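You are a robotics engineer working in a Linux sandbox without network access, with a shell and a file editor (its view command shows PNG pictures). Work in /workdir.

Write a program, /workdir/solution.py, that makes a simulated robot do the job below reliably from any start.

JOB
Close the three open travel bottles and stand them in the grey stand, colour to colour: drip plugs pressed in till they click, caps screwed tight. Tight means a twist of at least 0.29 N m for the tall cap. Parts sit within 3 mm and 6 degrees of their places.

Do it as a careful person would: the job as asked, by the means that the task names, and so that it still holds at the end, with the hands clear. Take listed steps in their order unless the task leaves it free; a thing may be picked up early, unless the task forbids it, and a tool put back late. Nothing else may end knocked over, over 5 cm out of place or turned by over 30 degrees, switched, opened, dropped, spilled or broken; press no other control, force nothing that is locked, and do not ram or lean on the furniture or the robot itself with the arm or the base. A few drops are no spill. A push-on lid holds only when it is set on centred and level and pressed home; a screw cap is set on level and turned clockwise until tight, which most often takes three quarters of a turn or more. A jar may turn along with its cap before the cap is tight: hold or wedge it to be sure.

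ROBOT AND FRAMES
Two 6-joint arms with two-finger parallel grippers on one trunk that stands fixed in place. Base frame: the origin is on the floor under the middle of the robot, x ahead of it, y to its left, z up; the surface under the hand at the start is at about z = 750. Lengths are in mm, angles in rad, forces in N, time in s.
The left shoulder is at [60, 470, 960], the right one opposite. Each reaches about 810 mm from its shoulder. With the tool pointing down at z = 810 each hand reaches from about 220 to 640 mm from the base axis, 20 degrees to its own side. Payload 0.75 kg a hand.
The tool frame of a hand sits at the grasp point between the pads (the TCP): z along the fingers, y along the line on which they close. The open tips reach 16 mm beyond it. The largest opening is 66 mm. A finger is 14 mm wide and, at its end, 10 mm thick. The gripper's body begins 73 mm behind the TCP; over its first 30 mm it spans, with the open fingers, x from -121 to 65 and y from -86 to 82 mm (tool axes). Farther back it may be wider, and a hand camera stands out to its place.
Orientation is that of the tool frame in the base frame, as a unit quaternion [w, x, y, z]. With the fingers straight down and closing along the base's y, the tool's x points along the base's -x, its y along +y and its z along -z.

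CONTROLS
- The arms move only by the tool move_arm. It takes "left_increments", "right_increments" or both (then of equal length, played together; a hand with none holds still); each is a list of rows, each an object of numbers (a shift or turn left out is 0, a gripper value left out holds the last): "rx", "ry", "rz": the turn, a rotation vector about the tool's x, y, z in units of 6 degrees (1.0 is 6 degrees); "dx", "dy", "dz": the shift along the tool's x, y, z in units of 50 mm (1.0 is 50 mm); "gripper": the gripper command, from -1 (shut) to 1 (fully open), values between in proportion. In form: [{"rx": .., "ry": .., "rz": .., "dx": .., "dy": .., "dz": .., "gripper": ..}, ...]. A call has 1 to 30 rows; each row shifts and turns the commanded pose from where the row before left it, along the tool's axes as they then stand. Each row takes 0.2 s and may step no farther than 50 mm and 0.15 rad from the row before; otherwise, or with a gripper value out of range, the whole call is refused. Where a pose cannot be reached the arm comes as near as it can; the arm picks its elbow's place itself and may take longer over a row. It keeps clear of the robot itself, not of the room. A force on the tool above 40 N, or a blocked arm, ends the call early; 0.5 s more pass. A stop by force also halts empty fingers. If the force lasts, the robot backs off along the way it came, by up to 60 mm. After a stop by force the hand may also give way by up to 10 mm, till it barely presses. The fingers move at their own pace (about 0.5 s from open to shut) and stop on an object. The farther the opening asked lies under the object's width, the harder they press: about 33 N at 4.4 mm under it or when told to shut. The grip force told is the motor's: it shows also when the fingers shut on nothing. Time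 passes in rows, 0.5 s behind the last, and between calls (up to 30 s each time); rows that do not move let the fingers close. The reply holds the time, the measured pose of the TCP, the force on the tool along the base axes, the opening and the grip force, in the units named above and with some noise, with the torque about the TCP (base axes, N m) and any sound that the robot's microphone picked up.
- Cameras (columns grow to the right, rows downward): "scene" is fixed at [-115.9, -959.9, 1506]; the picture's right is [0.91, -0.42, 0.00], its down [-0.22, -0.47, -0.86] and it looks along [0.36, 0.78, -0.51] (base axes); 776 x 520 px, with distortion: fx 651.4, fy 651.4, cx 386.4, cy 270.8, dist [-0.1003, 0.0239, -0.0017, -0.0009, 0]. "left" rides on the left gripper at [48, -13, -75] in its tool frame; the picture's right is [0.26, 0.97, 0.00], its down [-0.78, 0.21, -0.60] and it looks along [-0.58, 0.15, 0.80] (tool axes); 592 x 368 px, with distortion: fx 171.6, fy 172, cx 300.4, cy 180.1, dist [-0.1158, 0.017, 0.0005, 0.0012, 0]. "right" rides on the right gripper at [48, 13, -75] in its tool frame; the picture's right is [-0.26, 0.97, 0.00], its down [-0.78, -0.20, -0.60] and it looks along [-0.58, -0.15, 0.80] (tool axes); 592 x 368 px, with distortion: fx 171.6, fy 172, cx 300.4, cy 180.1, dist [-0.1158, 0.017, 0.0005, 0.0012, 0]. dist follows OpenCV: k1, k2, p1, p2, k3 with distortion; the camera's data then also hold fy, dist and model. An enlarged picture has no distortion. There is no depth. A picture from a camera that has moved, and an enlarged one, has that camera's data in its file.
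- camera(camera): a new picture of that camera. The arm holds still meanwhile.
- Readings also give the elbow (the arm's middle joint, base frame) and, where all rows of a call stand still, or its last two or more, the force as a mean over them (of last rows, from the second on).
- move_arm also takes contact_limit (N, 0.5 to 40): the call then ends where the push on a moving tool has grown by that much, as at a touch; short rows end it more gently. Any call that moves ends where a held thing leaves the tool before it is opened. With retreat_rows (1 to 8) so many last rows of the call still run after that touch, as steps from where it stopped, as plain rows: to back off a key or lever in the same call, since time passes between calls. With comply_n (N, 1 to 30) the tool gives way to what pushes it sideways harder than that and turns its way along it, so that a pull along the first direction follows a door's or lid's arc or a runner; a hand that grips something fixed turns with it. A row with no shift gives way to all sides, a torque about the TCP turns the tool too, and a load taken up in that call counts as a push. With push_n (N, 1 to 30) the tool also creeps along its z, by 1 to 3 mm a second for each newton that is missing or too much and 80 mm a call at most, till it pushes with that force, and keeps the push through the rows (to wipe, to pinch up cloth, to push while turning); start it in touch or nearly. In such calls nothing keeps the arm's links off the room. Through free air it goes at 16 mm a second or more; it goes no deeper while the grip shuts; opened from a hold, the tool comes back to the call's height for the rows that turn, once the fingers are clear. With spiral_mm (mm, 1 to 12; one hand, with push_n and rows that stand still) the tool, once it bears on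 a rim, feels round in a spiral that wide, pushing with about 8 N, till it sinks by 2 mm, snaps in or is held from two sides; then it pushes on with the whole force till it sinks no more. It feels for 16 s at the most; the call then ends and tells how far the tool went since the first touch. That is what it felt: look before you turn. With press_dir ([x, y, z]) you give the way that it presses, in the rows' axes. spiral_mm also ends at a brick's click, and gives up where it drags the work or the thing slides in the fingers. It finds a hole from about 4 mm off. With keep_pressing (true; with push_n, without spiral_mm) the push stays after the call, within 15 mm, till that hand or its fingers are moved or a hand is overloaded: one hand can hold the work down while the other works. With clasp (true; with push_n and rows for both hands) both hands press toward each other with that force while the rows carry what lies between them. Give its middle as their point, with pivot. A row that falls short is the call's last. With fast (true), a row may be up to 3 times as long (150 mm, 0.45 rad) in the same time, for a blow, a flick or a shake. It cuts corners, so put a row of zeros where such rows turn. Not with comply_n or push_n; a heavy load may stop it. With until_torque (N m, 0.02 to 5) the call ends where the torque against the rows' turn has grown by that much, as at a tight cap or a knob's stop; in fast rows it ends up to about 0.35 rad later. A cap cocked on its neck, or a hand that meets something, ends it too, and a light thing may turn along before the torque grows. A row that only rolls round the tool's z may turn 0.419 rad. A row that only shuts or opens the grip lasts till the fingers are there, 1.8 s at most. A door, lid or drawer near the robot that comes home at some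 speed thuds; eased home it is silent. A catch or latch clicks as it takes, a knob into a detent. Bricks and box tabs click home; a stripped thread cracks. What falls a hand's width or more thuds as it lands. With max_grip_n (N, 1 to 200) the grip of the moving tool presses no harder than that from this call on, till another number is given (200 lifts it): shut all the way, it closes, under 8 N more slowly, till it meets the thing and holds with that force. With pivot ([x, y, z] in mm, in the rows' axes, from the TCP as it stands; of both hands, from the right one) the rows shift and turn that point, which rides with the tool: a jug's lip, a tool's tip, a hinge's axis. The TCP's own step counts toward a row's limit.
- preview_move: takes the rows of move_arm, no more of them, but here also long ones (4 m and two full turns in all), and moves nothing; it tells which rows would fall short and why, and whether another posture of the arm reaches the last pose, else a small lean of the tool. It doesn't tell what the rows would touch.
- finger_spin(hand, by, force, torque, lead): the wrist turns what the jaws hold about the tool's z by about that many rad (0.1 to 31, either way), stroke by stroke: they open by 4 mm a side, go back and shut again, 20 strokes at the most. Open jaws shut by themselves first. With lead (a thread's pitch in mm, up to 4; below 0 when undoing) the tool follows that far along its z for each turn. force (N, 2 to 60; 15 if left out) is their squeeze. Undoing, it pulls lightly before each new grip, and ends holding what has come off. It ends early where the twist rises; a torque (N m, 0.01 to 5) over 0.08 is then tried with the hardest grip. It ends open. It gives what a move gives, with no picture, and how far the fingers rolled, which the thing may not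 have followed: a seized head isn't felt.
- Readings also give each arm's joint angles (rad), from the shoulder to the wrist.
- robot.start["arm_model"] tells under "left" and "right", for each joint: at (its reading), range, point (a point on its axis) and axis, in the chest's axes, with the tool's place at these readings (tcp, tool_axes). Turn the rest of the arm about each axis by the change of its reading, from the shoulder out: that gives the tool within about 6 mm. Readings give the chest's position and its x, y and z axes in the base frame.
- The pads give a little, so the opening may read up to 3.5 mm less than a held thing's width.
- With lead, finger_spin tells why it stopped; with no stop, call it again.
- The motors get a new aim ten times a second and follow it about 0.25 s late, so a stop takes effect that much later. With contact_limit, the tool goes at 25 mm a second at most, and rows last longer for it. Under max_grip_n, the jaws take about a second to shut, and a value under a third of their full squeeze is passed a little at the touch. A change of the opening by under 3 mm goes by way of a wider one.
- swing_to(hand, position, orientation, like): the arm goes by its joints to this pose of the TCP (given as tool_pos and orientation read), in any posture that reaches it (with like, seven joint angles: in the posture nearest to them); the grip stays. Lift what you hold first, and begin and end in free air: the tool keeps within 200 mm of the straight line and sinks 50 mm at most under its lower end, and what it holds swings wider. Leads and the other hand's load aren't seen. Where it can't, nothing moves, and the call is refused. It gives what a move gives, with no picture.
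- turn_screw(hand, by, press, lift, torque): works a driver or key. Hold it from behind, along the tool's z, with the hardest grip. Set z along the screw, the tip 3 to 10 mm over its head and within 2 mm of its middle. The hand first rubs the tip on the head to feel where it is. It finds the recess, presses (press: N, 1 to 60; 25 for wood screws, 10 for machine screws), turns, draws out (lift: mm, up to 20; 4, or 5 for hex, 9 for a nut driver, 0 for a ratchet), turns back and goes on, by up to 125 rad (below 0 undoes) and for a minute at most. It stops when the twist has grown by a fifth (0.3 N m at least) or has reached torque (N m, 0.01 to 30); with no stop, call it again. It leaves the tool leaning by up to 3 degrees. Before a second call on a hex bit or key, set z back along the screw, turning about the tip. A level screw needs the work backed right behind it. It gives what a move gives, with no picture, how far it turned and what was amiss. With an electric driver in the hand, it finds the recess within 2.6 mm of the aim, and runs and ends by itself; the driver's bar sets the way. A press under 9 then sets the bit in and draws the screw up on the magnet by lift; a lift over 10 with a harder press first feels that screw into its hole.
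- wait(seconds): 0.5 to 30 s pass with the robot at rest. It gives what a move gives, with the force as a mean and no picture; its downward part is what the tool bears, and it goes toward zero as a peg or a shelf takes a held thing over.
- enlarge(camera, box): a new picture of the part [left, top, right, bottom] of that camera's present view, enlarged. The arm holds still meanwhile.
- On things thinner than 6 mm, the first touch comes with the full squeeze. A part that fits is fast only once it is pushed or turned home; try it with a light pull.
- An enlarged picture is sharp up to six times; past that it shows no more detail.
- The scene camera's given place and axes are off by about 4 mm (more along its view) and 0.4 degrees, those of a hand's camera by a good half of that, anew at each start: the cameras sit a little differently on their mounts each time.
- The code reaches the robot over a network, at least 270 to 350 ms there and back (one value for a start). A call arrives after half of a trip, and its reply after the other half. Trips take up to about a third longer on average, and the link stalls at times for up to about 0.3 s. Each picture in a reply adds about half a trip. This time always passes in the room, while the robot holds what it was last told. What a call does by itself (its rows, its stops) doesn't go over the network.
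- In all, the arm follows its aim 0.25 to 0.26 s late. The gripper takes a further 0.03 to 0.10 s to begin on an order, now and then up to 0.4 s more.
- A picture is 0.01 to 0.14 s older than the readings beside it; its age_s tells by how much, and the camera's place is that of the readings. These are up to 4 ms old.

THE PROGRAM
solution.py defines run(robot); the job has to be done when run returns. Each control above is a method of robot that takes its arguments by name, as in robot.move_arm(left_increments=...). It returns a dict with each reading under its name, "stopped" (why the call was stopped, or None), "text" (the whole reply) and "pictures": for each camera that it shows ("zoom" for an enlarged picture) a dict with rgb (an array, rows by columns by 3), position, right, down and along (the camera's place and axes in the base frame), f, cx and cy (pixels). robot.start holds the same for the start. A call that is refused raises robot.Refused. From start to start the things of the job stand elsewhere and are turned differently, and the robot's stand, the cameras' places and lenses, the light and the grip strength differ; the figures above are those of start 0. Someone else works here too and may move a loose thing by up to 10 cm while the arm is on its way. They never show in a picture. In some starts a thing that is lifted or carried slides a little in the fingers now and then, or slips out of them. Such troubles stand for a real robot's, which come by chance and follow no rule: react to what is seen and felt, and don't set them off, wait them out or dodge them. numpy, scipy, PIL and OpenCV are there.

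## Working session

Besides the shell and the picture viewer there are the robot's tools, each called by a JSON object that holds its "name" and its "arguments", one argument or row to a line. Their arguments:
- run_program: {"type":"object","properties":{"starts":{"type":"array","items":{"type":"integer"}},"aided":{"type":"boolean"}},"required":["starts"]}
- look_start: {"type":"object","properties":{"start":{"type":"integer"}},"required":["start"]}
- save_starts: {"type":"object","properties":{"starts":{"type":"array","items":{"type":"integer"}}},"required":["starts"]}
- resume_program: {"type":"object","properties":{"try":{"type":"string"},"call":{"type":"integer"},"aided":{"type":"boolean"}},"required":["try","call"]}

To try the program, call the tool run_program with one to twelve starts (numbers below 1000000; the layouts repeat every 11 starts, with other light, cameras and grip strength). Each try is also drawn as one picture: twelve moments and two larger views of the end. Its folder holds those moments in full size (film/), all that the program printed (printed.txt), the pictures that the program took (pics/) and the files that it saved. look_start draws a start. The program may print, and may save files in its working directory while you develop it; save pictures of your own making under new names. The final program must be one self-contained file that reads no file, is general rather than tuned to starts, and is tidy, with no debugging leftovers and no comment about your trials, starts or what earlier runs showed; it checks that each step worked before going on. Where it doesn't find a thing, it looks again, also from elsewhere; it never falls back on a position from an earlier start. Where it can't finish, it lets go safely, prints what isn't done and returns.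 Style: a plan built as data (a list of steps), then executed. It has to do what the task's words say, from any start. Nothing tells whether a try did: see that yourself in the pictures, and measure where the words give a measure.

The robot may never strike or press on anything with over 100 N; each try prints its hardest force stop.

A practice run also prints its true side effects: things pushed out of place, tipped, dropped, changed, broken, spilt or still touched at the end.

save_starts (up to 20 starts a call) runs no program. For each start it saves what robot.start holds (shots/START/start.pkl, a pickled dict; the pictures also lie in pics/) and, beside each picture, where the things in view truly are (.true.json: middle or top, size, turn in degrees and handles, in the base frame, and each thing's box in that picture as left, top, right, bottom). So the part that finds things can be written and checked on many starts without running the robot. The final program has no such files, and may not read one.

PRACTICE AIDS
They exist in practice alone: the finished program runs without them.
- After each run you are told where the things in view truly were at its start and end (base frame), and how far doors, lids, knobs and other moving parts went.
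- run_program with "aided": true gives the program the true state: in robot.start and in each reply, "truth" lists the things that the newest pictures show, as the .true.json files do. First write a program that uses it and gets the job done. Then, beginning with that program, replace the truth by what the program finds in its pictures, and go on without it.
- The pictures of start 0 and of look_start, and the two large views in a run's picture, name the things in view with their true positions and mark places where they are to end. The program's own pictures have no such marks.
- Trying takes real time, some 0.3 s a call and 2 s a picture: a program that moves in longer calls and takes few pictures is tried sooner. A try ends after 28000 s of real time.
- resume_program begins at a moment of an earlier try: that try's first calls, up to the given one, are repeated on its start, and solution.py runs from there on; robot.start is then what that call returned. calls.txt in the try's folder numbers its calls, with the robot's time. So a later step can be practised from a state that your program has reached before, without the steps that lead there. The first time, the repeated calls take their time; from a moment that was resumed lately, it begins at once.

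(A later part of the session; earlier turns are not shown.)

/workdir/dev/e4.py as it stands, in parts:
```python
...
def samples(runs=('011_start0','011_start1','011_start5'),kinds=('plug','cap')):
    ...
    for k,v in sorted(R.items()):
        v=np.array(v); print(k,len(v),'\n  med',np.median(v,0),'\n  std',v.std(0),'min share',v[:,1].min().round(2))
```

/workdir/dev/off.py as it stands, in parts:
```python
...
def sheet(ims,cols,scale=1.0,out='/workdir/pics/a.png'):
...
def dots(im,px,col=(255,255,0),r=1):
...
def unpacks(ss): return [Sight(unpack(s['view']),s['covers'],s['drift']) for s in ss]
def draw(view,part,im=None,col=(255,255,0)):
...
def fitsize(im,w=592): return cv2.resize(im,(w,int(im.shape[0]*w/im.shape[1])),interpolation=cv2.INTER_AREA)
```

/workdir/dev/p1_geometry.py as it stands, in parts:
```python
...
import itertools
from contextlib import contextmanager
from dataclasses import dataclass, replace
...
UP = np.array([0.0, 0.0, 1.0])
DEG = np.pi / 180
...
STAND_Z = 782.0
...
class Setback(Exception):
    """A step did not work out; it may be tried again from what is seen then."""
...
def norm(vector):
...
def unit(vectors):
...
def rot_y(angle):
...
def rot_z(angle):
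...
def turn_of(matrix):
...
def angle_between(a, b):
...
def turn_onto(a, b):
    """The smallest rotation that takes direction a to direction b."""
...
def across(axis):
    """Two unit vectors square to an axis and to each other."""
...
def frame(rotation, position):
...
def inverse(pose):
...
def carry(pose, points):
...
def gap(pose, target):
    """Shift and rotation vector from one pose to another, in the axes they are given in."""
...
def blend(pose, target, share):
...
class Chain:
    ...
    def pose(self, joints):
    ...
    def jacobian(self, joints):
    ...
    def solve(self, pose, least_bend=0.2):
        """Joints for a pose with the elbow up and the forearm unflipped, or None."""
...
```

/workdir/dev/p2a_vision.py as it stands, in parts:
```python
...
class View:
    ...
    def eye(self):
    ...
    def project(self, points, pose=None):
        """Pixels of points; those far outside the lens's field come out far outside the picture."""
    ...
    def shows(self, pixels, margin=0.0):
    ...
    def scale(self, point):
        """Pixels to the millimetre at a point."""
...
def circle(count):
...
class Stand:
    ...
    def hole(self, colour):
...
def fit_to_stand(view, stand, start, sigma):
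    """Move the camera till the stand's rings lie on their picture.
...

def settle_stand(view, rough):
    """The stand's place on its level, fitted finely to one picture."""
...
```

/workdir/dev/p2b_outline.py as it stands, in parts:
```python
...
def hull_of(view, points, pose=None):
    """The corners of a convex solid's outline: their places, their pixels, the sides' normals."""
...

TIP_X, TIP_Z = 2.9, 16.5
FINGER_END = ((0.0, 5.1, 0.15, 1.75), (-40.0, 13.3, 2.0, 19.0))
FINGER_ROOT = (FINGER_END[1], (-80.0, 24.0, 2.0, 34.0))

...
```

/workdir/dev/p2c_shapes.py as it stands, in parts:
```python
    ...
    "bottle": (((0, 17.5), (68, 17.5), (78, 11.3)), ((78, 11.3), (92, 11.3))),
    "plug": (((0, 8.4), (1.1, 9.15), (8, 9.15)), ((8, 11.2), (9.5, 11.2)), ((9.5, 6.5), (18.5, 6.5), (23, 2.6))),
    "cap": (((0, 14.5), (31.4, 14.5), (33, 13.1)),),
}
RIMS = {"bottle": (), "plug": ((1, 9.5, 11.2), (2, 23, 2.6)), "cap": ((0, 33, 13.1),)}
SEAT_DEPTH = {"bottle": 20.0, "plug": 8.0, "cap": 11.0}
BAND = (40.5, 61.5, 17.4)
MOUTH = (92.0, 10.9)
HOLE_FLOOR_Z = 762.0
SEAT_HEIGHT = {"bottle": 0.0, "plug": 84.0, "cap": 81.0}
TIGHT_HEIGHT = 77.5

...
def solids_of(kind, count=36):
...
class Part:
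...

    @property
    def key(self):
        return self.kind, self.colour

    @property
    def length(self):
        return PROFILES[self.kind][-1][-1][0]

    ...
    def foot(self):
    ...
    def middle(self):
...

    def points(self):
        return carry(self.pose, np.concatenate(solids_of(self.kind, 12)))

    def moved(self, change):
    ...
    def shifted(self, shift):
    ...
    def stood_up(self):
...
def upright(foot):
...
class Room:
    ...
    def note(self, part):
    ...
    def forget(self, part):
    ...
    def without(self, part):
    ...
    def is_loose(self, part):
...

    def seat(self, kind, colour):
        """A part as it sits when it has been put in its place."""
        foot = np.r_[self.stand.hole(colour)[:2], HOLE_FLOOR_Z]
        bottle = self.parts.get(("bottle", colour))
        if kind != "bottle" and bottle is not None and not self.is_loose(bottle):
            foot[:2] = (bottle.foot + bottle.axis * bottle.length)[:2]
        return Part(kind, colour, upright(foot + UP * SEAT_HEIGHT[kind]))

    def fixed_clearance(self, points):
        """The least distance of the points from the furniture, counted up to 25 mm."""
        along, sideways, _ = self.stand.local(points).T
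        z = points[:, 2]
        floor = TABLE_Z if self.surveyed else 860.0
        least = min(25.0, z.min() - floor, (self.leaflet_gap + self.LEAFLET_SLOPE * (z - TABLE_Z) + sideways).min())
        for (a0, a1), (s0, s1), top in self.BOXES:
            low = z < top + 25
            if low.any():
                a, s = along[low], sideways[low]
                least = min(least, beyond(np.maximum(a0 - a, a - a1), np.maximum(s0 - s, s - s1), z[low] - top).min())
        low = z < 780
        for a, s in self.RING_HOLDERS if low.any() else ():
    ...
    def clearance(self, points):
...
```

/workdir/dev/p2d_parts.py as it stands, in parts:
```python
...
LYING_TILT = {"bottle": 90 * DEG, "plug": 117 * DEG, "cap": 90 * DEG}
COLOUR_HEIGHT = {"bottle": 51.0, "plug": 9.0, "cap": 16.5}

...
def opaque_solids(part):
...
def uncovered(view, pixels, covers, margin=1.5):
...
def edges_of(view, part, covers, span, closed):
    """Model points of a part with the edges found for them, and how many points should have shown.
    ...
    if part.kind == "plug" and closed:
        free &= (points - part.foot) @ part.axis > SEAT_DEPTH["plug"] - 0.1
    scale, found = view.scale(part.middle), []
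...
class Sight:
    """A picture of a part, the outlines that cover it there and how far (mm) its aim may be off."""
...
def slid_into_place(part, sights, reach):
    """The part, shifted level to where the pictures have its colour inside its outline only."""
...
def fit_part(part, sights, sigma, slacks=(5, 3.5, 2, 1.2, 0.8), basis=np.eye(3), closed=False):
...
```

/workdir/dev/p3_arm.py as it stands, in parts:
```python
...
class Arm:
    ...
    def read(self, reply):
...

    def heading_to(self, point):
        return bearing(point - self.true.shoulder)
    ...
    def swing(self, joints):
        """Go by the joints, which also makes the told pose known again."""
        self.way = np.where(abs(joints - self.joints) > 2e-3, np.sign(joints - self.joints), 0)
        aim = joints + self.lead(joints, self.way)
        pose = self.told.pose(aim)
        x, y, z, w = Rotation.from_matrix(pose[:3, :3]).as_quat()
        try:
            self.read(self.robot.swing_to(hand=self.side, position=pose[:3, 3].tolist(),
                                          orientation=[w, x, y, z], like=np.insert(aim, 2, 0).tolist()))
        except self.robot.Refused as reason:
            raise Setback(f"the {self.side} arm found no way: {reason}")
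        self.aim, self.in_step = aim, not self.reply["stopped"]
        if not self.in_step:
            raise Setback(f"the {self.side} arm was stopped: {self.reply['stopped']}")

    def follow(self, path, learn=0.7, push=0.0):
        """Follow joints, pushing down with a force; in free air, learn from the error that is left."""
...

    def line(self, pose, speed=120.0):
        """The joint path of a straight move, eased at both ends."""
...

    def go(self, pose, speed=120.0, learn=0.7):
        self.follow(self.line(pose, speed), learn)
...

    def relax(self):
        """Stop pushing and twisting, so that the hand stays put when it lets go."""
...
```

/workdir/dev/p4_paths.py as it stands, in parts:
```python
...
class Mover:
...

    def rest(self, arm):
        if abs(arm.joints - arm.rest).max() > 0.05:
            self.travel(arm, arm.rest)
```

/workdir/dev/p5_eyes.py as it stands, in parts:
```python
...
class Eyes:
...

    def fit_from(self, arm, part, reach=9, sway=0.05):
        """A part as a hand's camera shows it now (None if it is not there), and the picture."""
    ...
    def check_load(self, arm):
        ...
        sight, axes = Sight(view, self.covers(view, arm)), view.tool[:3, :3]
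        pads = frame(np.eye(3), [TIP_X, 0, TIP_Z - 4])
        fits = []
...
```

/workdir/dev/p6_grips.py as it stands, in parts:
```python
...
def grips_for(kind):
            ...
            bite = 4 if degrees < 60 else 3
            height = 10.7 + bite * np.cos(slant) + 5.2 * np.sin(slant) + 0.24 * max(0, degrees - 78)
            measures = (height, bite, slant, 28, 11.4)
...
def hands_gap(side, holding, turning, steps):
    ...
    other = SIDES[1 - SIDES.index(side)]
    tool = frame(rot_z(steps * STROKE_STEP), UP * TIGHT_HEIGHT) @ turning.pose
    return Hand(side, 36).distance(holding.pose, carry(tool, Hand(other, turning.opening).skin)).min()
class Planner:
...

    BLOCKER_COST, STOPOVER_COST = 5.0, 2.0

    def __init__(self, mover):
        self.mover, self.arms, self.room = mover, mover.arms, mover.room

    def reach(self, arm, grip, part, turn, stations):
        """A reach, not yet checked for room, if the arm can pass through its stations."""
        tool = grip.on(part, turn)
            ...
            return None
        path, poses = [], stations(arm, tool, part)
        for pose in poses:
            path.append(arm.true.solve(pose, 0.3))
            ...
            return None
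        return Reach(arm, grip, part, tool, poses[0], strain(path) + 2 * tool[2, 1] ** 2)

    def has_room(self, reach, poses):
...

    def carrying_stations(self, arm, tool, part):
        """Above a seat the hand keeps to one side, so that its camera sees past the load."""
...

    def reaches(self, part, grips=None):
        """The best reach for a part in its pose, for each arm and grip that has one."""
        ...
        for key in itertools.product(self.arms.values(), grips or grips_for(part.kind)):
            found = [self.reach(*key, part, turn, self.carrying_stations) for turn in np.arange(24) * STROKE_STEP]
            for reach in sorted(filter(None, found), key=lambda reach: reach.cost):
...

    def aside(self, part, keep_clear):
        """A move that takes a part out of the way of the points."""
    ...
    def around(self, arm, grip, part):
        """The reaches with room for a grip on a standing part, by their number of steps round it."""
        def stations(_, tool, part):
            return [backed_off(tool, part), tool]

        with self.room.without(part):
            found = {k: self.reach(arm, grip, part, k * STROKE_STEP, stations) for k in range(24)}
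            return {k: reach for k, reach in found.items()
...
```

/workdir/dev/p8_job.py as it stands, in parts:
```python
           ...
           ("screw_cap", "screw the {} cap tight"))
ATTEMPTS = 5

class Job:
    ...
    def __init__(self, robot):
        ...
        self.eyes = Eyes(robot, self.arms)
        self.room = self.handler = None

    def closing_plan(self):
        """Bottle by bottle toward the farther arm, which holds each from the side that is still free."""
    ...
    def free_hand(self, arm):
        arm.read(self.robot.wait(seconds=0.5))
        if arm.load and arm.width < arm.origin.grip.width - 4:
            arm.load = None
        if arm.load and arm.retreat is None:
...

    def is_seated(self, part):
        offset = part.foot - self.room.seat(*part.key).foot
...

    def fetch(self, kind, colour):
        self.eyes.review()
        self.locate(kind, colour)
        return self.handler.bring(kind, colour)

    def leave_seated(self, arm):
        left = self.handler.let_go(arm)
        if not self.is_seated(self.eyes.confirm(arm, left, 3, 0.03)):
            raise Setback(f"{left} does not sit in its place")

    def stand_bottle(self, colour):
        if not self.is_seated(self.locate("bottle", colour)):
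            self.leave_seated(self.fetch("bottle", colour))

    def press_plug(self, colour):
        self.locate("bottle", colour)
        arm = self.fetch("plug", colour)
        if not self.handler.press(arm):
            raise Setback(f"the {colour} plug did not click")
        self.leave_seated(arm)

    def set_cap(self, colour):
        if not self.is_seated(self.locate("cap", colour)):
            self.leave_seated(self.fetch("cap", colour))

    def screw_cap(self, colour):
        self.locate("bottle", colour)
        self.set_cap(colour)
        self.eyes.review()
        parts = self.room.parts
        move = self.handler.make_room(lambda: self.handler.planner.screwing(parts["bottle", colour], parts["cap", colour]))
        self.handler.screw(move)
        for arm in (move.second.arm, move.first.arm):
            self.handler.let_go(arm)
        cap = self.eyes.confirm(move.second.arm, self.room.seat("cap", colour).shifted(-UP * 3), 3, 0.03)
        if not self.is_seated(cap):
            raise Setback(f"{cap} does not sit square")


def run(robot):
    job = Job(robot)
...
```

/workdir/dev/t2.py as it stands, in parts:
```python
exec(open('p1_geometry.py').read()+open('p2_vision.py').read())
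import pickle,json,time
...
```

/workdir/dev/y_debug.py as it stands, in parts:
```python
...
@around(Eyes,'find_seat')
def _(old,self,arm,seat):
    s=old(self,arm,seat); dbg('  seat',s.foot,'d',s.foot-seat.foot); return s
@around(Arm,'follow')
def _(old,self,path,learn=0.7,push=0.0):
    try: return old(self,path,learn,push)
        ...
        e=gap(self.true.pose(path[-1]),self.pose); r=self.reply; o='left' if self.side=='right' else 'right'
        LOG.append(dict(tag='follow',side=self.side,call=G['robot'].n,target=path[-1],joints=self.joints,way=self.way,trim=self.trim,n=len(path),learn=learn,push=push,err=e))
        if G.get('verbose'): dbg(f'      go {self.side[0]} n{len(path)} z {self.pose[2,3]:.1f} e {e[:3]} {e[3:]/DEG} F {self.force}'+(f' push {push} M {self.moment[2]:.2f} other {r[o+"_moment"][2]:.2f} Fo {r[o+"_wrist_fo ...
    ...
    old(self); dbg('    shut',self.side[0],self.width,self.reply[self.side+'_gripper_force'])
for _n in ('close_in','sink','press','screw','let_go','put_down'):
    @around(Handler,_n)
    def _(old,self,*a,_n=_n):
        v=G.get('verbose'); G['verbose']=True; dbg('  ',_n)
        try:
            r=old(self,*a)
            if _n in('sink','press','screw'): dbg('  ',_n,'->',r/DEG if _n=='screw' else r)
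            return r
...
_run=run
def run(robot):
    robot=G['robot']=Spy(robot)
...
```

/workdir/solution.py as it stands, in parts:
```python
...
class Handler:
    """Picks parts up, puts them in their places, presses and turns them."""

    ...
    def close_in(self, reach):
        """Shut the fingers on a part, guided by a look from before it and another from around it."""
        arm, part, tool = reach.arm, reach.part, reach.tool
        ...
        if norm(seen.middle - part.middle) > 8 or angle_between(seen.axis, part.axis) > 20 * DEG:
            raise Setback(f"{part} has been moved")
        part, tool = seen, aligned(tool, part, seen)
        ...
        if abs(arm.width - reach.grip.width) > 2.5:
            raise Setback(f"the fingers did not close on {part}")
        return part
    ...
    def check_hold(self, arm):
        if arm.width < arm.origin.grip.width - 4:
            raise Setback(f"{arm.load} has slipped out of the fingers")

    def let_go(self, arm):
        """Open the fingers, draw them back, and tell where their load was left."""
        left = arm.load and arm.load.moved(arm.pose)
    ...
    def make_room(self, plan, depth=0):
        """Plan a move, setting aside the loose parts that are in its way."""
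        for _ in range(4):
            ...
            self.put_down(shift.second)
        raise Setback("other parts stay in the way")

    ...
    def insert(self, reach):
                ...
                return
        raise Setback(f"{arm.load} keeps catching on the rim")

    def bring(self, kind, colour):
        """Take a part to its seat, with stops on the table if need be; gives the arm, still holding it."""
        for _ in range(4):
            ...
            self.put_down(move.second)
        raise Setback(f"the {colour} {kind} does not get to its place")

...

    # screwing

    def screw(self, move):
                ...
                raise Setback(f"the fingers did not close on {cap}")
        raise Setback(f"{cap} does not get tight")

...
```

```bash
cd /workdir/dev; python3 - <<'EOF'
s=open('p2c_shapes.py').read()
s=s.replace("((8, 11.2), (9.5, 11.2))","((8, 11.15), (9.5, 11.15))").replace("(((0, 14.5), (31.4, 14.5), (33, 13.1)),)","(((0, 14.45), (31.3, 14.45), (32.8, 13.15)),)")
s=s.replace("(1, 9.5, 11.2)","(1, 9.5, 11.15)").replace("(0, 33, 13.1)","(0, 32.8, 13.15)").replace('"plug": 8.0, "cap": 11.0','"plug": 8.0, "cap": 12.5')
open('p2c_shapes.py','w').write(s)
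s=open('p2d_parts.py').read()
s=s.replace('''> SEAT_DEPTH["plug"] - 0.1''','''> SEAT_DEPTH["plug"] + 1''')
open('p2d_parts.py','w').write(s)
EOF
cat > e7.py <<'EOF'
from e4 import *
ims=[]; R={}
for e in samples(kinds=('bottle',)):
    s=unpacks([e['sight']])[0]; p=Part('bottle',e['seen'][1],upright(e['true']-UP*46)); side=s.view.tool[2,2]>-.5 and e['tag']=='fit'
    if e['tag']=='load': f=fit_part(p,[s],[2.5,.6,2.5,.01,.08,.01],basis=s.view.tool[:3,:3])
    else: f=fit_part(p,[s],[4,4,1.5,.01,.01,.15],closed=side or e['width']>40 and abs(p.foot[2]-762)<1 and e['share']<0)
    d=unit(f.middle-s.view.eye); old=Part(*e['seen'])
    R.setdefault((e['tag'],'side' if side else round(p.foot[2])==762),[]).append([e['share'],s.share,(old.middle-e['true'])@d,(f.middle-e['true'])@d,norm(np.cross(f.middle-e['true'],d)),(f.middle-e['true'])[2],f.tilt/DEG])
    if side and len(ims)<4 or e['tag']=='load' and len(ims)<2:
        rows,_=edges_of(s.view,f,s.covers,8,side); im=draw(s.view,p); dots(im,rows[:,3:5],(255,0,0)); ims.append(fitsize(im,480))
for k,v in R.items():
    v=np.array(v); print(k,len(v),'\n  med',np.median(v,0),'\n  std',v.std(0),'min share',v[:,1].min().round(2))
sheet(ims,4)
EOF
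python3 e7.py
```

```text
('fit', False) 18 
  med [ 0.75  0.91 -0.21 -0.3   0.71  0.01  0.18] 
  std [0.14 0.11 0.59 0.63 0.57 0.95 0.04] min share 0.64
('load', False) 11 
  med [ 0.86  0.98 -0.44 -0.51  0.59  0.06  1.23] 
  std [0.09 0.08 0.76 0.53 0.28 0.58 1.44] min share 0.81
('fit', True) 17 
  med [ 0.85  0.9  -1.39 -1.28  0.55  0.98  0.13] 
  std [0.06 0.08 0.45 0.32 0.31 0.41 0.06] min share 0.62
('fit', 'side') 13 
  med [ 0.74  0.67  4.69  0.77  1.5  -1.38  0.09] 
  std [0.08 0.08 2.28 0.85 0.09 0.14 0.04] min share 0.36
```

View /workdir/pics/a.png

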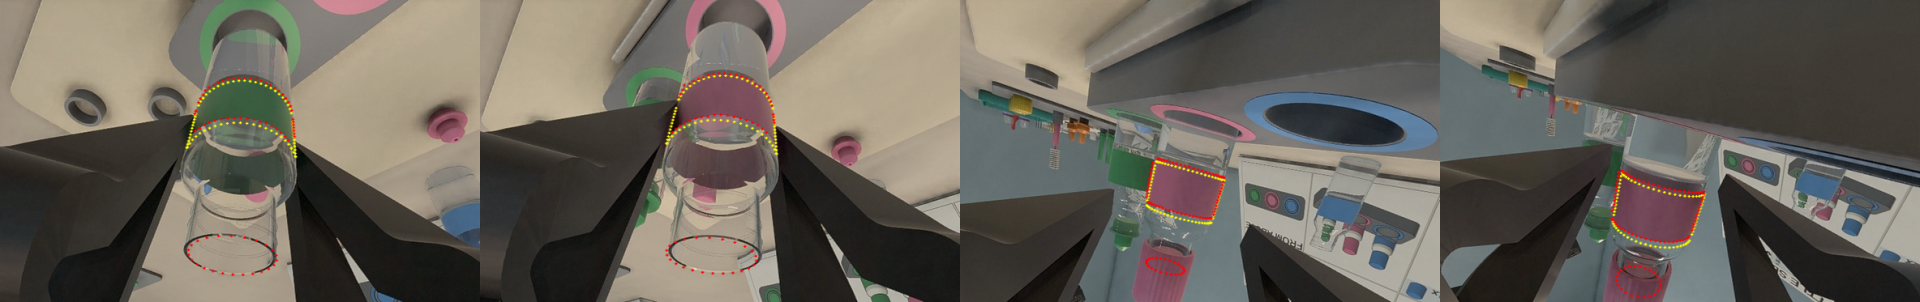

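```bash
cd /workdir/dev; cat > e8.py <<'EOF'
from e4 import *
import off
S=samples(kinds=('bottle',))
for it in range(2):
  H=np.zeros((5,5)); g=np.zeros(5); allr=[]
  for e in S:
    s=unpacks([e['sight']])[0]; v=s.view; p=Part('bottle',e['seen'][1],upright(e['true']-UP*46)); side=s.view.tool[2,2]>-.5 and e['tag']=='fit'
    f=fit_part(p,[s],[2.5,2.5,1.5,.02,.02,.01],closed=side); sc=v.scale(f.middle)
    if s.share<.6: continue
    rows,_=edges_of(v,f,s.covers,max(2,.8*sc),side)
    P,E,N=rows[:,:3],rows[:,3:5],rows[:,5:]; loc=carry(inverse(f.pose),P); h=loc[:,2]
    r0=((v.project(P)-E)*N).sum(1)/sc
    def d(move): return ((v.project(P+move*1e-2)-v.project(P))*N).sum(1)/sc/1e-2
    A=np.array([d(x) for x in np.eye(3)]+[d(np.cross(x,P-f.middle)) for x in across(f.axis)]).T
    dz,dr=d(f.axis),d(unit(loc*[1,1,0])@f.pose[:3,:3].T); lo,hi,m=abs(h-off.BAND[0])<.1,abs(h-off.BAND[1])<.1,h>80
    B=np.c_[dz*lo,dz*hi,dr*~m,dz*m,dr*m]
    w=1/(1+(r0/.25)**2)/.4**2; allr+=list(r0)
    Haa=A.T@(A*w[:,None])+np.diag([1/.8**2,1/.8**2,1/.5**2]+[1/.01**2]*2); ga=A.T@(w*r0)+np.r_[(f.middle-e['true'])/np.array([.8,.8,.5])**2,0,0]
    if e['truth']['tilt']==0: ga[3:]+=np.array(across(f.axis))@np.cross(UP,f.axis)/.01**2
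    Hab=A.T@(B*w[:,None]); K=np.linalg.solve(Haa,np.c_[Hab,ga])
    H+=B.T@(B*w[:,None])-Hab.T@K[:,:-1]; g+=B.T@(w*r0)-Hab.T@K[:,-1]
  x=-np.linalg.solve(H+np.eye(5),g); off.BAND=tuple(off.BAND+x[:3]); off.MOUTH=tuple(off.MOUTH+x[3:])
  print(np.median(np.abs(allr)),np.array(off.BAND),np.array(off.MOUTH),np.sqrt(np.diag(np.linalg.inv(H+np.eye(5)))))
EOF
python3 e8.py
```

```text
0.07925999481257412 [39.37 59.8  17.56] [91.35 11.05] [0.12 0.12 0.02 0.1  0.02]
0.07739146975126832 [39.31 59.39 17.56] [91.17 11.08] [0.11 0.1  0.02 0.09 0.02]
```

```bash
cd /workdir/dev; python3 - <<'EOF'
def sub(fn,*pairs):
    s=open(fn).read()
    for a,b in pairs:
        if isinstance(a,tuple):
            i=s.index(a[0]); j=s.index(a[1],i) if a[1] else len(s); s=s[:i]+b+s[j:]
        else:
            assert a in s,(fn,a); s=s.replace(a,b)
    open(fn,'w').write(s)
open('sub.py','w').write('''def sub(fn,*pairs):
    s=open(fn).read()
    for a,b in pairs:
        if isinstance(a,tuple):
            i=s.index(a[0]); j=s.index(a[1],i) if a[1] else len(s); s=s[:i]+b+s[j:]
        else:
            assert a in s,(fn,a); s=s.replace(a,b)
    open(fn,'w').write(s)
''')
sub('p2c_shapes.py',("BAND = (40.5, 61.5, 17.4)","BAND = (39.3, 59.3, 17.55)"),("MOUTH = (92.0, 10.9)","MOUTH = (91.2, 11.1)"),
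 (("    def seat(self, kind, colour):","    def fixed_clearance"),'''    def seat(self, kind, colour):
        """A part as it sits when it has been put in its place."""
        foot = np.r_[self.stand.hole(colour)[:2], HOLE_FLOOR_Z]
        bottle = self.parts.get(("bottle", colour))
        if kind != "bottle" and bottle is not None and not self.is_loose(bottle):
            foot[:2] = bottle.middle[:2]
        return Part(kind, colour, upright(foot + UP * SEAT_HEIGHT[kind]))

    def is_in_line(self, part):
        """Whether a part stands upright over its hole."""
        return norm((part.foot - self.stand.hole(part.colour))[:2]) < 6.5 and part.tilt < 6 * DEG

    def is_seated(self, part):
        return self.is_in_line(part) and -7 < part.rise < (2.5 if part.kind == "plug" else 4.5)

    def is_closed(self, colour):
        return any(part.colour == colour and part.kind != "bottle" and not self.is_loose(part)
                   for part in self.parts.values())

'''),
 ('''    def points(self):
        return carry(self.pose, np.concatenate(solids_of(self.kind, 12)))''','''    @property
    def rise(self):
        """How far the foot is above the height that it has in its place."""
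        return self.foot[2] - HOLE_FLOOR_Z - SEAT_HEIGHT[self.kind]

    def points(self):
        return carry(self.pose, np.concatenate(solids_of(self.kind, 12)))'''))
sub('p2d_parts.py',('"bottle": 51.0','"bottle": 49.3'))
sub('p3_arm.py',
 (("    def follow(self","    def line(self"),'''    def follow(self, path, learn=0.5, push=0.0):
        """Follow joints, pushing down with a force; in free air, learn from the error that is left."""
        if not self.in_step:
            self.swing(self.joints)
        moving = abs(path[-1] - self.joints) > JOINT_TOLERANCE
        aims = np.array(self.aims_for(path)) - self.told.jacobian(path[-1])[2] * push / JOINT_STIFFNESS
        if not self.send(self.rows_for(aims)):
            raise Setback(f"the {self.side} arm was stopped: {self.reply['stopped']}")
        error = np.clip(path[-1] - self.joints, -0.005, 0.005) * moving
        self.trim = np.clip(self.trim + learn * error * [self.way > 0, self.way < 0], -0.012, 0.012)

'''),
 (("    def go(self","    def relax(self"),'''    def go(self, pose, speed=120.0, learn=0.5):
        self.follow(self.line(pose, speed), learn)

    def inch(self, pose, point, learn=0.6):
        """A small step that brings a point of the tool exactly to where the pose has it.

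        The big joints have wide slack, so where they would have to turn back the wrist stands in.
        """
        joints = self.solve(pose)
        slope = self.true.jacobian(joints)
        slope = np.r_[slope[:3] + np.cross(slope[3:].T, pose[:3, :3] @ point).T, slope[3:] * 25]
        back = (joints - self.joints) * self.way < 0
        for held in ([0] + [k for k in (1, 2) if back[k]], [0]):
            change = np.zeros(6)
            change[held] = (self.joints - joints)[held]
            change[change == 0] = np.linalg.lstsq(slope[:, change == 0], -slope @ change, rcond=None)[0]
            error = slope @ change
            if abs(change).max() < 0.04 and norm(error[:3]) < 0.2 and norm(error[3:]) < 0.5:
                joints, self.way[0] = joints + change, 0
                break
        self.follow([(self.joints + joints) / 2, joints], learn)

    def glide(self, leg):
        """Follow joints, eased at both ends."""
        shares = np.linspace(0, 1, int(len(leg) * 0.8) + 3)[1:]
        places = (shares - np.sin(2 * np.pi * shares) / (2 * np.pi) * 0.3) * (len(leg) - 1)
        if len(leg) > 1:
            self.follow(np.array([np.interp(places, np.arange(len(leg)), q) for q in leg.T]).T)

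    def run_leg(self, leg):
        """Follow a leg of a route; past a straight wrist the arm has to go by its joints."""
        leg = np.array(leg)
        straight = np.flatnonzero(abs(leg[:, 4]) < 0.3)
        if len(straight):
            first, last = max(straight[0] - 1, 0), min(straight[-1] + 1, len(leg) - 1)
            self.glide(leg[:first + 1])
            try:
                self.swing(leg[last])
                leg = leg[last:]
            except self.robot.Refused:
                leg = leg[first:]
        self.glide(leg)
        if abs(self.joints - leg[-1]).max() > 0.06:
            self.swing(leg[-1])

'''),
 (("        self.way = np.where(abs(joints - self.joints) > 2e-3","        if not self.in_step:\n            raise Setback(f\"the {self.side} arm was stopped"),'''        way = np.where(abs(joints - self.joints) > 2e-3, np.sign(joints - self.joints), 0)
        aim = joints + self.lead(joints, way)
        pose = self.told.pose(aim)
        x, y, z, w = Rotation.from_matrix(pose[:3, :3]).as_quat()
        self.read(self.robot.swing_to(hand=self.side, position=pose[:3, 3].tolist(),
                                      orientation=[w, x, y, z], like=np.insert(aim, 2, 0).tolist()))
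        self.aim, self.way, self.in_step = aim, way, not self.reply["stopped"]
'''),
 ('''    def heading_to(self, point):''','''    @property
    def carried(self):
        return self.load.moved(self.pose)

    def heading_to(self, point):'''))
sub('p4_paths.py',
 (("    def rest(self, arm):",None),'''    def rest(self, arm):
        """Send an arm to its resting place, after the other one if that is in its way."""
        if abs(arm.joints - arm.rest).max() > 0.05:
            if self.route(arm, arm.joints, arm.rest, arm.width, arm.load) is None:
                self.travel(self.other(arm), self.other(arm).rest)
            self.travel(arm, arm.rest)
'''))
sub('p5_eyes.py',
 (("    def fit_from(self",None),'''    def fit_from(self, arm, part, reach=9, sway=0.05, depth=1.5):
        """A part as a hand's camera shows it now (None if it is not there), and the picture."""
        view = arm.look(part.points(), 6 + reach)
        sight = Sight(view, self.covers(view, arm, part))
        closed = self.room.is_closed(part.colour) and not self.room.is_loose(part)
        sway = 0.01 if part.kind == "bottle" else sway
        fits = []
        for guess in (part, slid_into_place(part, [sight], reach)):
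            fitted = fit_part(guess, [sight], [4, 4, depth, sway, sway, 0.15], closed=closed)
            fits.append((sight.share, fitted))
            if sight.share > 0.85:
                break
        sight.share, fitted = max(fits, key=lambda fit: fit[0])
        return fitted if sight.share > 0.5 and sight.shows(fitted) is not False else None, sight

    def confirm(self, arm, part, *leeway):
        seen, _ = self.fit_from(arm, part, *leeway)
        if seen is None:
            self.room.forget(part)
            raise Setback(f"{part} is not where it was")
        self.room.note(seen)
        return seen

    def check_load(self, arm):
        """See how the held part sits in the fingers."""
        view = arm.look(arm.carried.points(), 8)
        sight, axes = Sight(view, self.covers(view, arm)), view.tool[:3, :3]
        pads = frame(np.eye(3), [TIP_X, 0, TIP_Z - 4])
        fits = []
        for slide, tip in ((0, 0), (6, 0), (0, 15), (0, -15), (12, 0), (0, 30), (0, -30)):
            guess = arm.load.moved(view.tool @ pads @ frame(rot_y(tip * DEG), np.zeros(3)) @ inverse(pads))
            fitted = fit_part(guess.shifted(-UP * slide), [sight], [2.5, 0.6, 2.5, 0.01, 0.08, 0.01], basis=axes)
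            fits.append((sight.share - 0.02 * len(fits), fitted))
            if sight.share > 0.8:
                break
        share, fitted = max(fits, key=lambda fit: fit[0])
        if share > 0.5:
            arm.load = fitted.moved(inverse(view.tool))

    def plain_share(self, arm, tool, points):
        """How many of the points the camera of a loaded hand would see from a pose."""
        view = copy.copy(arm.lens)
        view.tool, view.pose = tool, tool @ arm.mount
        covers = self.covers(view, arm) + [hull_of(view, solid) for solid in opaque_solids(arm.load.moved(tool))]
        return uncovered(view, view.project(points), covers).mean()

    def find_seat(self, arm, kind, colour):
        """The place for the held part, as the hand's camera shows what it is to sit in or on."""
        room = self.room
        if kind == "bottle":
            view = arm.look(self.holes(), 28)
            pose, _, share = fit_to_stand(view, room.stand, view.pose, [3, 3, 0.3, 1e-4, 1e-4, 0.02])
            if share > 0.15:
                room.stand = moved_stand(room.stand, view.pose @ inverse(pose))
            return room.seat(kind, colour)
        below = self.confirm(arm, room.seat("bottle" if kind == "plug" else "plug", colour), 4, 0.01, 0.2)
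        return Part(kind, colour, upright(np.r_[below.middle[:2], HOLE_FLOOR_Z + SEAT_HEIGHT[kind]]))
'''))
sub('p2a_vision.py',(("def settle_stand",None),'''def moved_stand(stand, change):
    return Stand(np.r_[carry(change, stand.centre)[:2], STAND_Z], stand.heading + turn_of(change)[2])


def settle_stand(view, rough):
    """The stand's place on its level, fitted finely to one picture."""
    pose, _, _ = fit_to_stand(view, rough, view.pose, [20, 20, 0.01, 1e-4, 1e-4, 0.1])
    return moved_stand(rough, view.pose @ inverse(pose))
'''))
sub('p6_grips.py',("5.2 * np.sin(slant) + 0.24","7.3 * np.sin(slant) + 0.24"),
 (("    def carrying_stations","    def reaches"),''),
 ("self.reach(*key, part, turn, self.carrying_stations)","self.reach(*key, part, turn, LIFT[part.kind])"),
 ("def reach(self, arm, grip, part, turn, stations):","def reach(self, arm, grip, part, turn, lift=0.0):"),
 ('''if the arm can pass through its stations."""''','''if the arm can close in, back off and lift."""'''),
 ("        path, poses = [], stations(arm, tool, part)\n","        path, poses = [], [shifted(tool, UP * lift)] * (lift > 0) + [backed_off(tool, part), tool]\n"),
 ('''        def stations(_, tool, part):
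            return [backed_off(tool, part), tool]

''',''),
 ("k * STROKE_STEP, stations)","k * STROKE_STEP)"),
 ("        self.mover, self.arms, self.room = mover, mover.arms, mover.room\n","        self.mover, self.arms, self.room = mover, mover.arms, mover.room\n        self.failures = Counter()\n"),
 ("strain(path) + 2 * tool[2, 1] ** 2)","strain(path) + 2 * tool[2, 1] ** 2\n                     + self.FAILURE_COST * self.failures[arm, grip, part.key])"),
 ("BLOCKER_COST, STOPOVER_COST = 5.0, 2.0","BLOCKER_COST, STOPOVER_COST, FAILURE_COST = 5.0, 2.0, 0.3"))
sub('p1_geometry.py',("from contextlib","from collections import Counter\nfrom contextlib"))
EOF
cat > p7_handling.py <<'EOF'


# ---------------------------------------------------------------- handling the parts

SEARCH_OFFSETS = [np.zeros(3)] * 3 + list(circle(6)[[0, 2, 4, 1, 3, 5]] * 1.2)
PRESS_FORCES = (6, 10, 14, 18, 23, 28)
THREAD_PITCH = 3.0
TIGHT_TWIST, FIRM_TWIST = 0.40, 0.34


class Handler:
    """Picks parts up, puts them in their places, presses and turns them."""

    def __init__(self, eyes):
        self.eyes, self.room, self.mover = eyes, eyes.room, eyes.mover
        self.planner = Planner(self.mover)

    @contextmanager
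    def trying(self, *reaches):
        """Count a setback against these grips, so that the next attempt leans toward others."""
        try:
            yield
        except Exception:
            self.planner.failures.update((reach.arm, reach.grip, reach.part.key) for reach in reaches)
            raise

    # taking and letting go

    def close_in(self, reach):
        """Shut the fingers on a part, guided by a look from before it and another from around it."""
        arm, part, tool = reach.arm, reach.part, reach.tool
        self.mover.travel(arm, arm.solve(backed_off(tool, part)), reach.grip.opening)
        seen = self.eyes.confirm(arm, part)
        if norm(seen.middle - part.middle) > 8 or angle_between(seen.axis, part.axis) > 20 * DEG:
            raise Setback(f"{part} has been moved")
        part, tool = seen, aligned(tool, part, seen)
        arm.retreat = backed_off(tool, part)
        if norm(gap(arm.pose, arm.retreat)[:3]) > 4:
            arm.go(arm.retreat, 60)
        arm.go(blend(tool, arm.retreat, 0.2), 60)
        seen = self.eyes.confirm(arm, part, 3, 0.02)
        if norm(seen.middle - part.middle) > 5:
            raise Setback(f"{part} has been moved")
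        part, tool = seen, aligned(tool, part, seen)
        arm.inch(blend(tool, backed_off(tool, part), 0.09), PADS)
        arm.inch(tool, PADS, 0)
        self.grasp(arm, reach.grip, part)
        return part

    def grasp(self, arm, grip, part):
        arm.shut()
        if abs(arm.width - grip.width) > 2.5:
            raise Setback(f"the fingers did not close on {part}")

    def pick(self, reach):
        arm = reach.arm
        self.mover.rest(self.mover.other(arm))
        part = self.close_in(reach)
        held = part.moved(inverse(arm.pose))
        square = frame(turn_onto(held.axis, held.axis * [1, 0, 1]) @ held.pose[:3, :3], held.foot * [1, 0, 1])
        arm.load, arm.origin = replace(held, pose=square), replace(reach, part=part, tool=arm.pose)
        self.room.forget(part)

    def lift(self, arm):
        arm.go(shifted(arm.pose, UP * LIFT[arm.load.kind]), 70)
        arm.retreat = None
        self.check_hold(arm)

    def check_hold(self, arm):
        if not arm.holds_load():
            raise Setback(f"{arm.load} has slipped out of the fingers")

    def let_go(self, arm):
        """Open the fingers, draw them back, and tell where their load was left."""
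        left = arm.load and arm.carried
        arm.relax()
        arm.open(arm.opening)
        if left:
            arm.load, arm.retreat = None, backed_off(arm.pose, left)
            self.room.note(left)
        if arm.retreat is not None:
            back, arm.retreat = arm.retreat, None
            arm.go(back, 60)
        return left

    def bring_to(self, arm, pose):
        self.mover.travel(arm, arm.solve(pose))
        self.check_hold(arm)
        self.eyes.check_load(arm)

    def put_down(self, reach):
        arm = reach.arm
        self.bring_to(arm, reach.above)
        tool = aligned(reach.tool, arm.load.moved(reach.tool), reach.part)
        arm.go(shifted(tool, UP * 6), 60)
        arm.go(shifted(tool, -UP * 1.5), 20, 0)
        return self.eyes.confirm(arm, self.let_go(arm), 6, 0.1)

    def make_room(self, plan, depth=0):
        """Plan a move, setting aside the loose parts that are in its way."""
        for _ in range(4):
            move = plan()
            if not move.blockers:
                return move
            if depth > 1:
                break
            key, keep_clear = move.blockers[0].key, np.r_[move.first.points, move.second.points]
            self.carry_out(self.make_room(lambda: self.planner.aside(self.room.parts[key], keep_clear), depth + 1))
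        raise Setback("other parts stay in the way")

    def carry_out(self, move):
        """Take a part along a move; on the table it is let go, in its seat it stays held."""
        with self.trying(move.first):
            self.pick(move.first)
            self.lift(move.first.arm)
            (self.put_down if self.room.is_loose(move.second.part) else self.insert)(move.second)

    def bring(self, kind, colour):
        """Take a part to its seat, with stops on the table if need be; gives the arm, still holding it."""
        for _ in range(4):
            move = self.make_room(lambda: self.planner.toward_seat(self.room.parts[kind, colour]))
            self.carry_out(move)
            if move.first.arm.load:
                return move.first.arm
        raise Setback(f"the {colour} {kind} does not get to its place")

    # fitting

    def lookout(self, reach):
        """A pose above a seat from which the camera sees the neck past the fingers and the load."""
        arm, seat = reach.arm, reach.part
        if seat.kind == "bottle":
            return reach.above
        mouth = seat.foot + UP * SEAT_DEPTH[seat.kind]

        def merit(pose):
            sightline = unit(carry(pose, arm.mount[:3, 3]) - mouth)
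            return (self.eyes.plain_share(arm, pose, mouth + circle(24) * 14) + 0.5 * sightline[2]
                    - norm(gap(pose, reach.above)[:3]) / 150)

        above = arm.solve(reach.above)
        poses = [shifted(reach.above, way * far) for far in (0, 18, 30, 42) for way in circle(12 if far else 1)]
        for pose in sorted(poses, key=merit, reverse=True):
            joints = arm.true.solve(pose, 0.2)
            if steady([above, joints], 0.5) and self.mover.clearance(arm, joints, arm.width, arm.load) > 8:
                return pose
        return reach.above

    def line_up(self, arm, tool):
        """Come down to just above a seat's rim in small steps, till the load's foot is over its middle."""
        rim, foot = shifted(tool, UP * SEAT_DEPTH[arm.load.kind]), arm.load.foot
        for _ in range(3):
            arm.go(shifted(rim, UP * 25), 80)
            arm.go(shifted(rim, UP * 14), 40)
            for height in (10, 6.5, 3):
                arm.inch(shifted(rim, UP * height), foot)
            if norm((arm.carried.foot - carry(tool, foot))[:2]) < 0.6:
                break

    def sink(self, arm, tool):
        """Lower the load step by step till something bears it."""
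        arm.heard = ""
        for height in np.arange(SEAT_DEPTH[arm.load.kind] - 1.5, -9, -4.5):
            arm.inch(shifted(tool, UP * height), arm.load.foot, 0)
            if arm.carried.rise > height + 4 or arm.carried.rise < -4.5:
                break

    def insert(self, reach):
        arm, kind = reach.arm, reach.part.kind
        for offset in SEARCH_OFFSETS:
            self.bring_to(arm, self.lookout(reach))
            seat = self.eyes.find_seat(arm, *reach.part.key)
            tool = aligned(reach.tool, arm.load.moved(reach.tool), seat.shifted(offset))
            self.line_up(arm, tool)
            self.check_hold(arm)
            arm.retreat = backed_off(tool, seat)
            self.sink(arm, tool)
            if kind == "plug" and arm.carried.rise > -4.5:
                self.press(arm)
            if arm.heard_click() or abs(arm.carried.rise) < 4.5:
                return
            arm.go(shifted(tool, UP * (SEAT_DEPTH[kind] + 9)), 40)
            if kind == "plug" and self.eyes.is_lifted(arm, self.room.seat("bottle", seat.colour)):
                return self.sink(arm, tool)
            arm.go(shifted(tool, UP * LIFT[kind]), 60)
            arm.retreat = None
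        raise Setback(f"{arm.load} keeps catching on the rim")

    def press(self, arm):
        """Push the held plug down harder and harder till it clicks, but only lightly on the rim."""
        joints = arm.solve(shifted(arm.pose, -UP * 1.5))
        for force in PRESS_FORCES:
            on_rim = arm.carried.rise > SEAT_DEPTH["plug"] - 1.5
            if arm.heard_click() or arm.carried.rise < -4.5 or (on_rim and force > 10):
                break
            arm.follow([joints] * 2, 0, force)

    # screwing

    def screw(self, move):
        """Turn the cap stroke by stroke till both hands feel it tight."""
        holder, worker = move.first.arm, move.second.arm
        self.mover.rest(worker)
        self.close_in(move.first)
        cap = self.close_in(move.second)
        start = aligned(move.second.tool, move.second.part, cap.stood_up())
        holder.read(worker.reply)
        slack, turned, firm = holder.moment[2], 0.0, 0.0

        def joints(angle, total):
            drop = np.clip(cap.rise + THREAD_DEPTH, 0, THREAD_PITCH * total / (2 * np.pi))
            spin = frame(rot_z(-angle), cap.middle - UP * drop) @ frame(np.eye(3), -cap.middle)
            return worker.solve(spin @ start)

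        twist = 0.0
        while turned < 5 * np.pi:
            angle = 0.0
            while angle < move.sweep - 0.01:
                step = min(move.sweep - angle, (7.5 if twist > 0.1 else 15) * DEG)
                worker.follow([joints(angle + share, turned + share) for share in (step / 2, step)], 0, 3)
                holder.read(worker.reply)
                angle, turned = angle + step, turned + step
                twist = min(worker.moment[2] - WRIST_DRAG, slack - holder.moment[2] + WRIST_DRAG * 2)
                firm += step * (twist > FIRM_TWIST)
                if twist > TIGHT_TWIST or firm > 45 * DEG:
                    return turned
            worker.relax()
            worker.open(worker.opening)
            backs = np.linspace(angle, 0, round(angle / (7.5 * DEG)) + 1)[1:]
            worker.follow([joints(back, turned) for back in backs])
            regrip = worker.true.pose(joints(0, turned))
            if norm(gap(worker.pose, regrip)[:3]) > 1.2:
                worker.inch(regrip, PADS)
            self.grasp(worker, move.second.grip, cap)
        raise Setback(f"{cap} does not get tight")
EOF
python3 - <<'EOF'
import os; os.chdir('/workdir/dev')
from sub import sub
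sub('p7_handling.py',("TIGHT_TWIST, FIRM_TWIST = 0.40, 0.34","TIGHT_TWIST, FIRM_TWIST, WRIST_DRAG = 0.40, 0.34, 0.07"))
sub('p2c_shapes.py',("TIGHT_HEIGHT = 77.5","THREAD_DEPTH = 3.8"))
sub('p6_grips.py',("UP * TIGHT_HEIGHT)",'UP * (SEAT_HEIGHT["cap"] - THREAD_DEPTH))'))
sub('p2b_outline.py',("TIP_X, TIP_Z = 2.9, 16.5\n","TIP_X, TIP_Z = 2.9, 16.5\nPADS = np.array([TIP_X, 0, TIP_Z - 4])\n"))
sub('p5_eyes.py',("frame(np.eye(3), [TIP_X, 0, TIP_Z - 4])","frame(np.eye(3), PADS)"),
 ("    def plain_share(",'''    def is_lifted(self, arm, bottle):
        """Whether a bottle has come up with the plug that the hand holds."""
        view = arm.look(bottle.points(), 15)
        sight, shares = Sight(view, self.covers(view, arm, bottle)), []
        for rise in (0, 8, 12, 16):
            fit_part(bottle.shifted(UP * rise), [sight], [1.5, 1.5, 1.5, 0.02, 0.02, 0.01], closed=True)
            shares.append(sight.share)
        return max(shares[1:]) > max(shares[0], 0.4) + 0.15

    def plain_share('''))
sub('p3_arm.py',("    def heading_to(self, point):",'''    def holds_load(self):
        return self.load is not None and self.width > self.origin.grip.width - 4

    def heard_click(self):
        return "snap" in self.heard or "click" in self.heard

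    def heading_to(self, point):'''))
sub('p8_job.py',
 ("        if arm.load and arm.width < arm.origin.grip.width - 4:\n","        if not arm.holds_load():\n"),
 ("        self.room = self.handler = None\n","        self.room = self.handler = None\n        self.clicked, self.tight = set(), set()\n"),
 ("ATTEMPTS = 5","ATTEMPTS = 6"),
 (("    def is_seated(self","def run(robot)"),'''    def fetch(self, kind, colour):
        self.eyes.review()
        self.locate(kind, colour)
        return self.handler.bring(kind, colour)

    def leave_seated(self, arm):
        left = self.handler.let_go(arm)
        if not self.room.is_seated(self.eyes.confirm(arm, left, 3, 0.03)):
            raise Setback(f"{left} does not sit in its place")

    def stand_bottle(self, colour):
        if not self.room.is_seated(self.locate("bottle", colour)):
            fitted = ["plug"] * (colour in self.clicked) + ["cap"] * (colour in self.tight)
            for kind in fitted:
                self.room.parts.pop((kind, colour), None)
            self.leave_seated(self.fetch("bottle", colour))
            for kind in fitted:
                self.room.note(self.room.seat(kind, colour))

    def press_plug(self, colour):
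        self.stand_bottle(colour)
        if colour in self.clicked:
            return
        plug = self.locate("plug", colour)
        in_neck = self.room.is_in_line(plug)
        arm = self.handler.press_again(plug) if in_neck else self.fetch("plug", colour)
        if arm.heard_click():
            self.clicked.add(colour)
        self.leave_seated(arm)
        if colour not in self.clicked and not in_neck:
            raise Setback(f"{plug} did not click")
        self.clicked.add(colour)

    def set_cap(self, colour):
        if not self.room.is_seated(self.locate("cap", colour)):
            self.press_plug(colour)
            if not self.room.is_seated(self.locate("plug", colour)):
                self.clicked.discard(colour)
                raise Setback(f"the {colour} plug is not home")
            self.leave_seated(self.fetch("cap", colour))

    def screw_cap(self, colour):
        self.stand_bottle(colour)
        self.set_cap(colour)
        self.eyes.review()
        handler, parts = self.handler, self.room.parts
        move = handler.make_room(lambda: handler.planner.screwing(parts["bottle", colour], parts["cap", colour]))
        with handler.trying(move.first, move.second):
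            handler.screw(move)
        self.tight.add(colour)
        for arm in (move.second.arm, move.first.arm):
            handler.let_go(arm)
        cap = self.eyes.confirm(move.second.arm, parts["cap", colour].shifted(-UP * 2), 4, 0.03)
        if not self.room.is_in_line(cap) or cap.rise > -THREAD_DEPTH / 2:
            raise Setback(f"{cap} has not gone down square")
        for kind in ("bottle", "plug"):
            seat = self.room.seat(kind, colour)
            self.room.note(seat.shifted((cap.middle - seat.middle) * [1, 1, 0]))


'''))
sub('p7_handling.py',("    # screwing\n",'''    def press_again(self, plug):
        """Take hold of a plug that is already in the neck and press it; gives the arm, still holding it."""
        reach = self.planner.regrip(plug)
        with self.trying(reach):
            self.pick(reach)
        reach.arm.heard = ""
        self.press(reach.arm)
        return reach.arm

    # screwing
'''))
sub('p6_grips.py',("    def aside(self",'''    def regrip(self, part):
        """The easiest reach from above for a part where it is."""
        with self.room.without(part):
            found = self.reaches(part, [grip for grip in grips_for(part.kind) if grip.slant < 1]).values()
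        if not any(not reach.blockers for reach in found):
            raise Setback(f"no grip reaches {part}")
        return min((reach for reach in found if not reach.blockers), key=lambda reach: reach.cost + reach.grip.slant)

    def aside(self'''))
sub('y_debug.py',
 ("def _(old,self,arm,seat):\n    s=old(self,arm,seat); dbg('  seat',s.foot,'d',s.foot-seat.foot); return s","def _(old,self,arm,*a):\n    s=old(self,arm,*a); dbg('  seat',s.foot,'stand',self.room.stand.centre[:2],round(self.room.stand.heading/DEG,1)); return s"),
 ("learn=0.7","learn=0.5"),
 ("('close_in','sink','press','screw','let_go','put_down')","('close_in','line_up','sink','press','screw','let_go','put_down')"),
 ("if _n in('sink','press','screw'): dbg('  ',_n,'->',r/DEG if _n=='screw' else r)","if _n=='screw': dbg('   screw ->',round(r/DEG))\n            if _n in('line_up','sink','press'): dbg('  ',_n,'-> rise',round(a[0].carried.rise,1),'F',a[0].force,'off',(a[0].carried.foot-carry(a[1],a[0].load.foot))[:2] if len(a)>1 else '')"),
 ("dbg('  ',_n)\n","dbg('  go ',_n)\n"),
 ("joints=self.joints,way=self.way,","joints=self.joints,aim=self.aim,way=self.way.copy(),"))
EOF
grep -n "settle(" p*.py; ./build.sh y_debug.py; python3 -m pyflakes ../solution.py 2>/dev/null | head; python3 d1.py "range(0,11,2)" > o1.txt 2>&1 & python3 d1.py "range(1,11,2)" > o2.txt 2>&1; wait; cat o1.txt o2.txt | grep -E "FAIL|NOROUTE|Error|STOP|ASIDE" | cut -c1-260
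```

```text
2466 ../solution.py
10 blue b: r g55 lean55 c0.5+1.2 2s | p*: r g105f lean12 c0.0+0.1 STOP t117 6s | p*: r g90 lean27 c0.3+0.1 3s | c: l g0 lean0 c0.0+0.0 1s | SCREW r g74 lean74 c0.7+0.1 hd60 q5 -0.28 w20 sw90  1s
1 pink b: r g0 lean0 c0.0+0.0 1s | p*: r g105f lean12 c0.2+0.1 STOP t117 3s | p*: r g72f lean45 c0.0+0.8 2s | c: r g30 lean30 c0.0+0.1 2s | SCREW l g74 lean74 c0.0+0.6 hd-60 q5 -0.56 w10 sw60  1s
3 pink b: l g30 lean30 c0.1+0.0 1s | p*: r g105f lean12 c0.4+0.2 STOP t117 4s | p*: r g72f lean45 c0.0+0.8 2s | c: r g15 lean15 c0.3+0.0 1s | SCREW l g74 lean74 c0.3+0.6 hd-60 q5 -0.69 w10 sw60  1s
5 green b: l g0 lean0 c0.0+0.1 2s | p: r g30 lean30 c0.1+0.6 3s | c*: l g135 lean46 c0.5+0.5 STOP t90 12s | c*: l g75f lean15 c0.3+0.4 1s | SCREW r g74 lean74 c0.1+0.0 hd75 q5 -0.81 w10 sw60  1s
```

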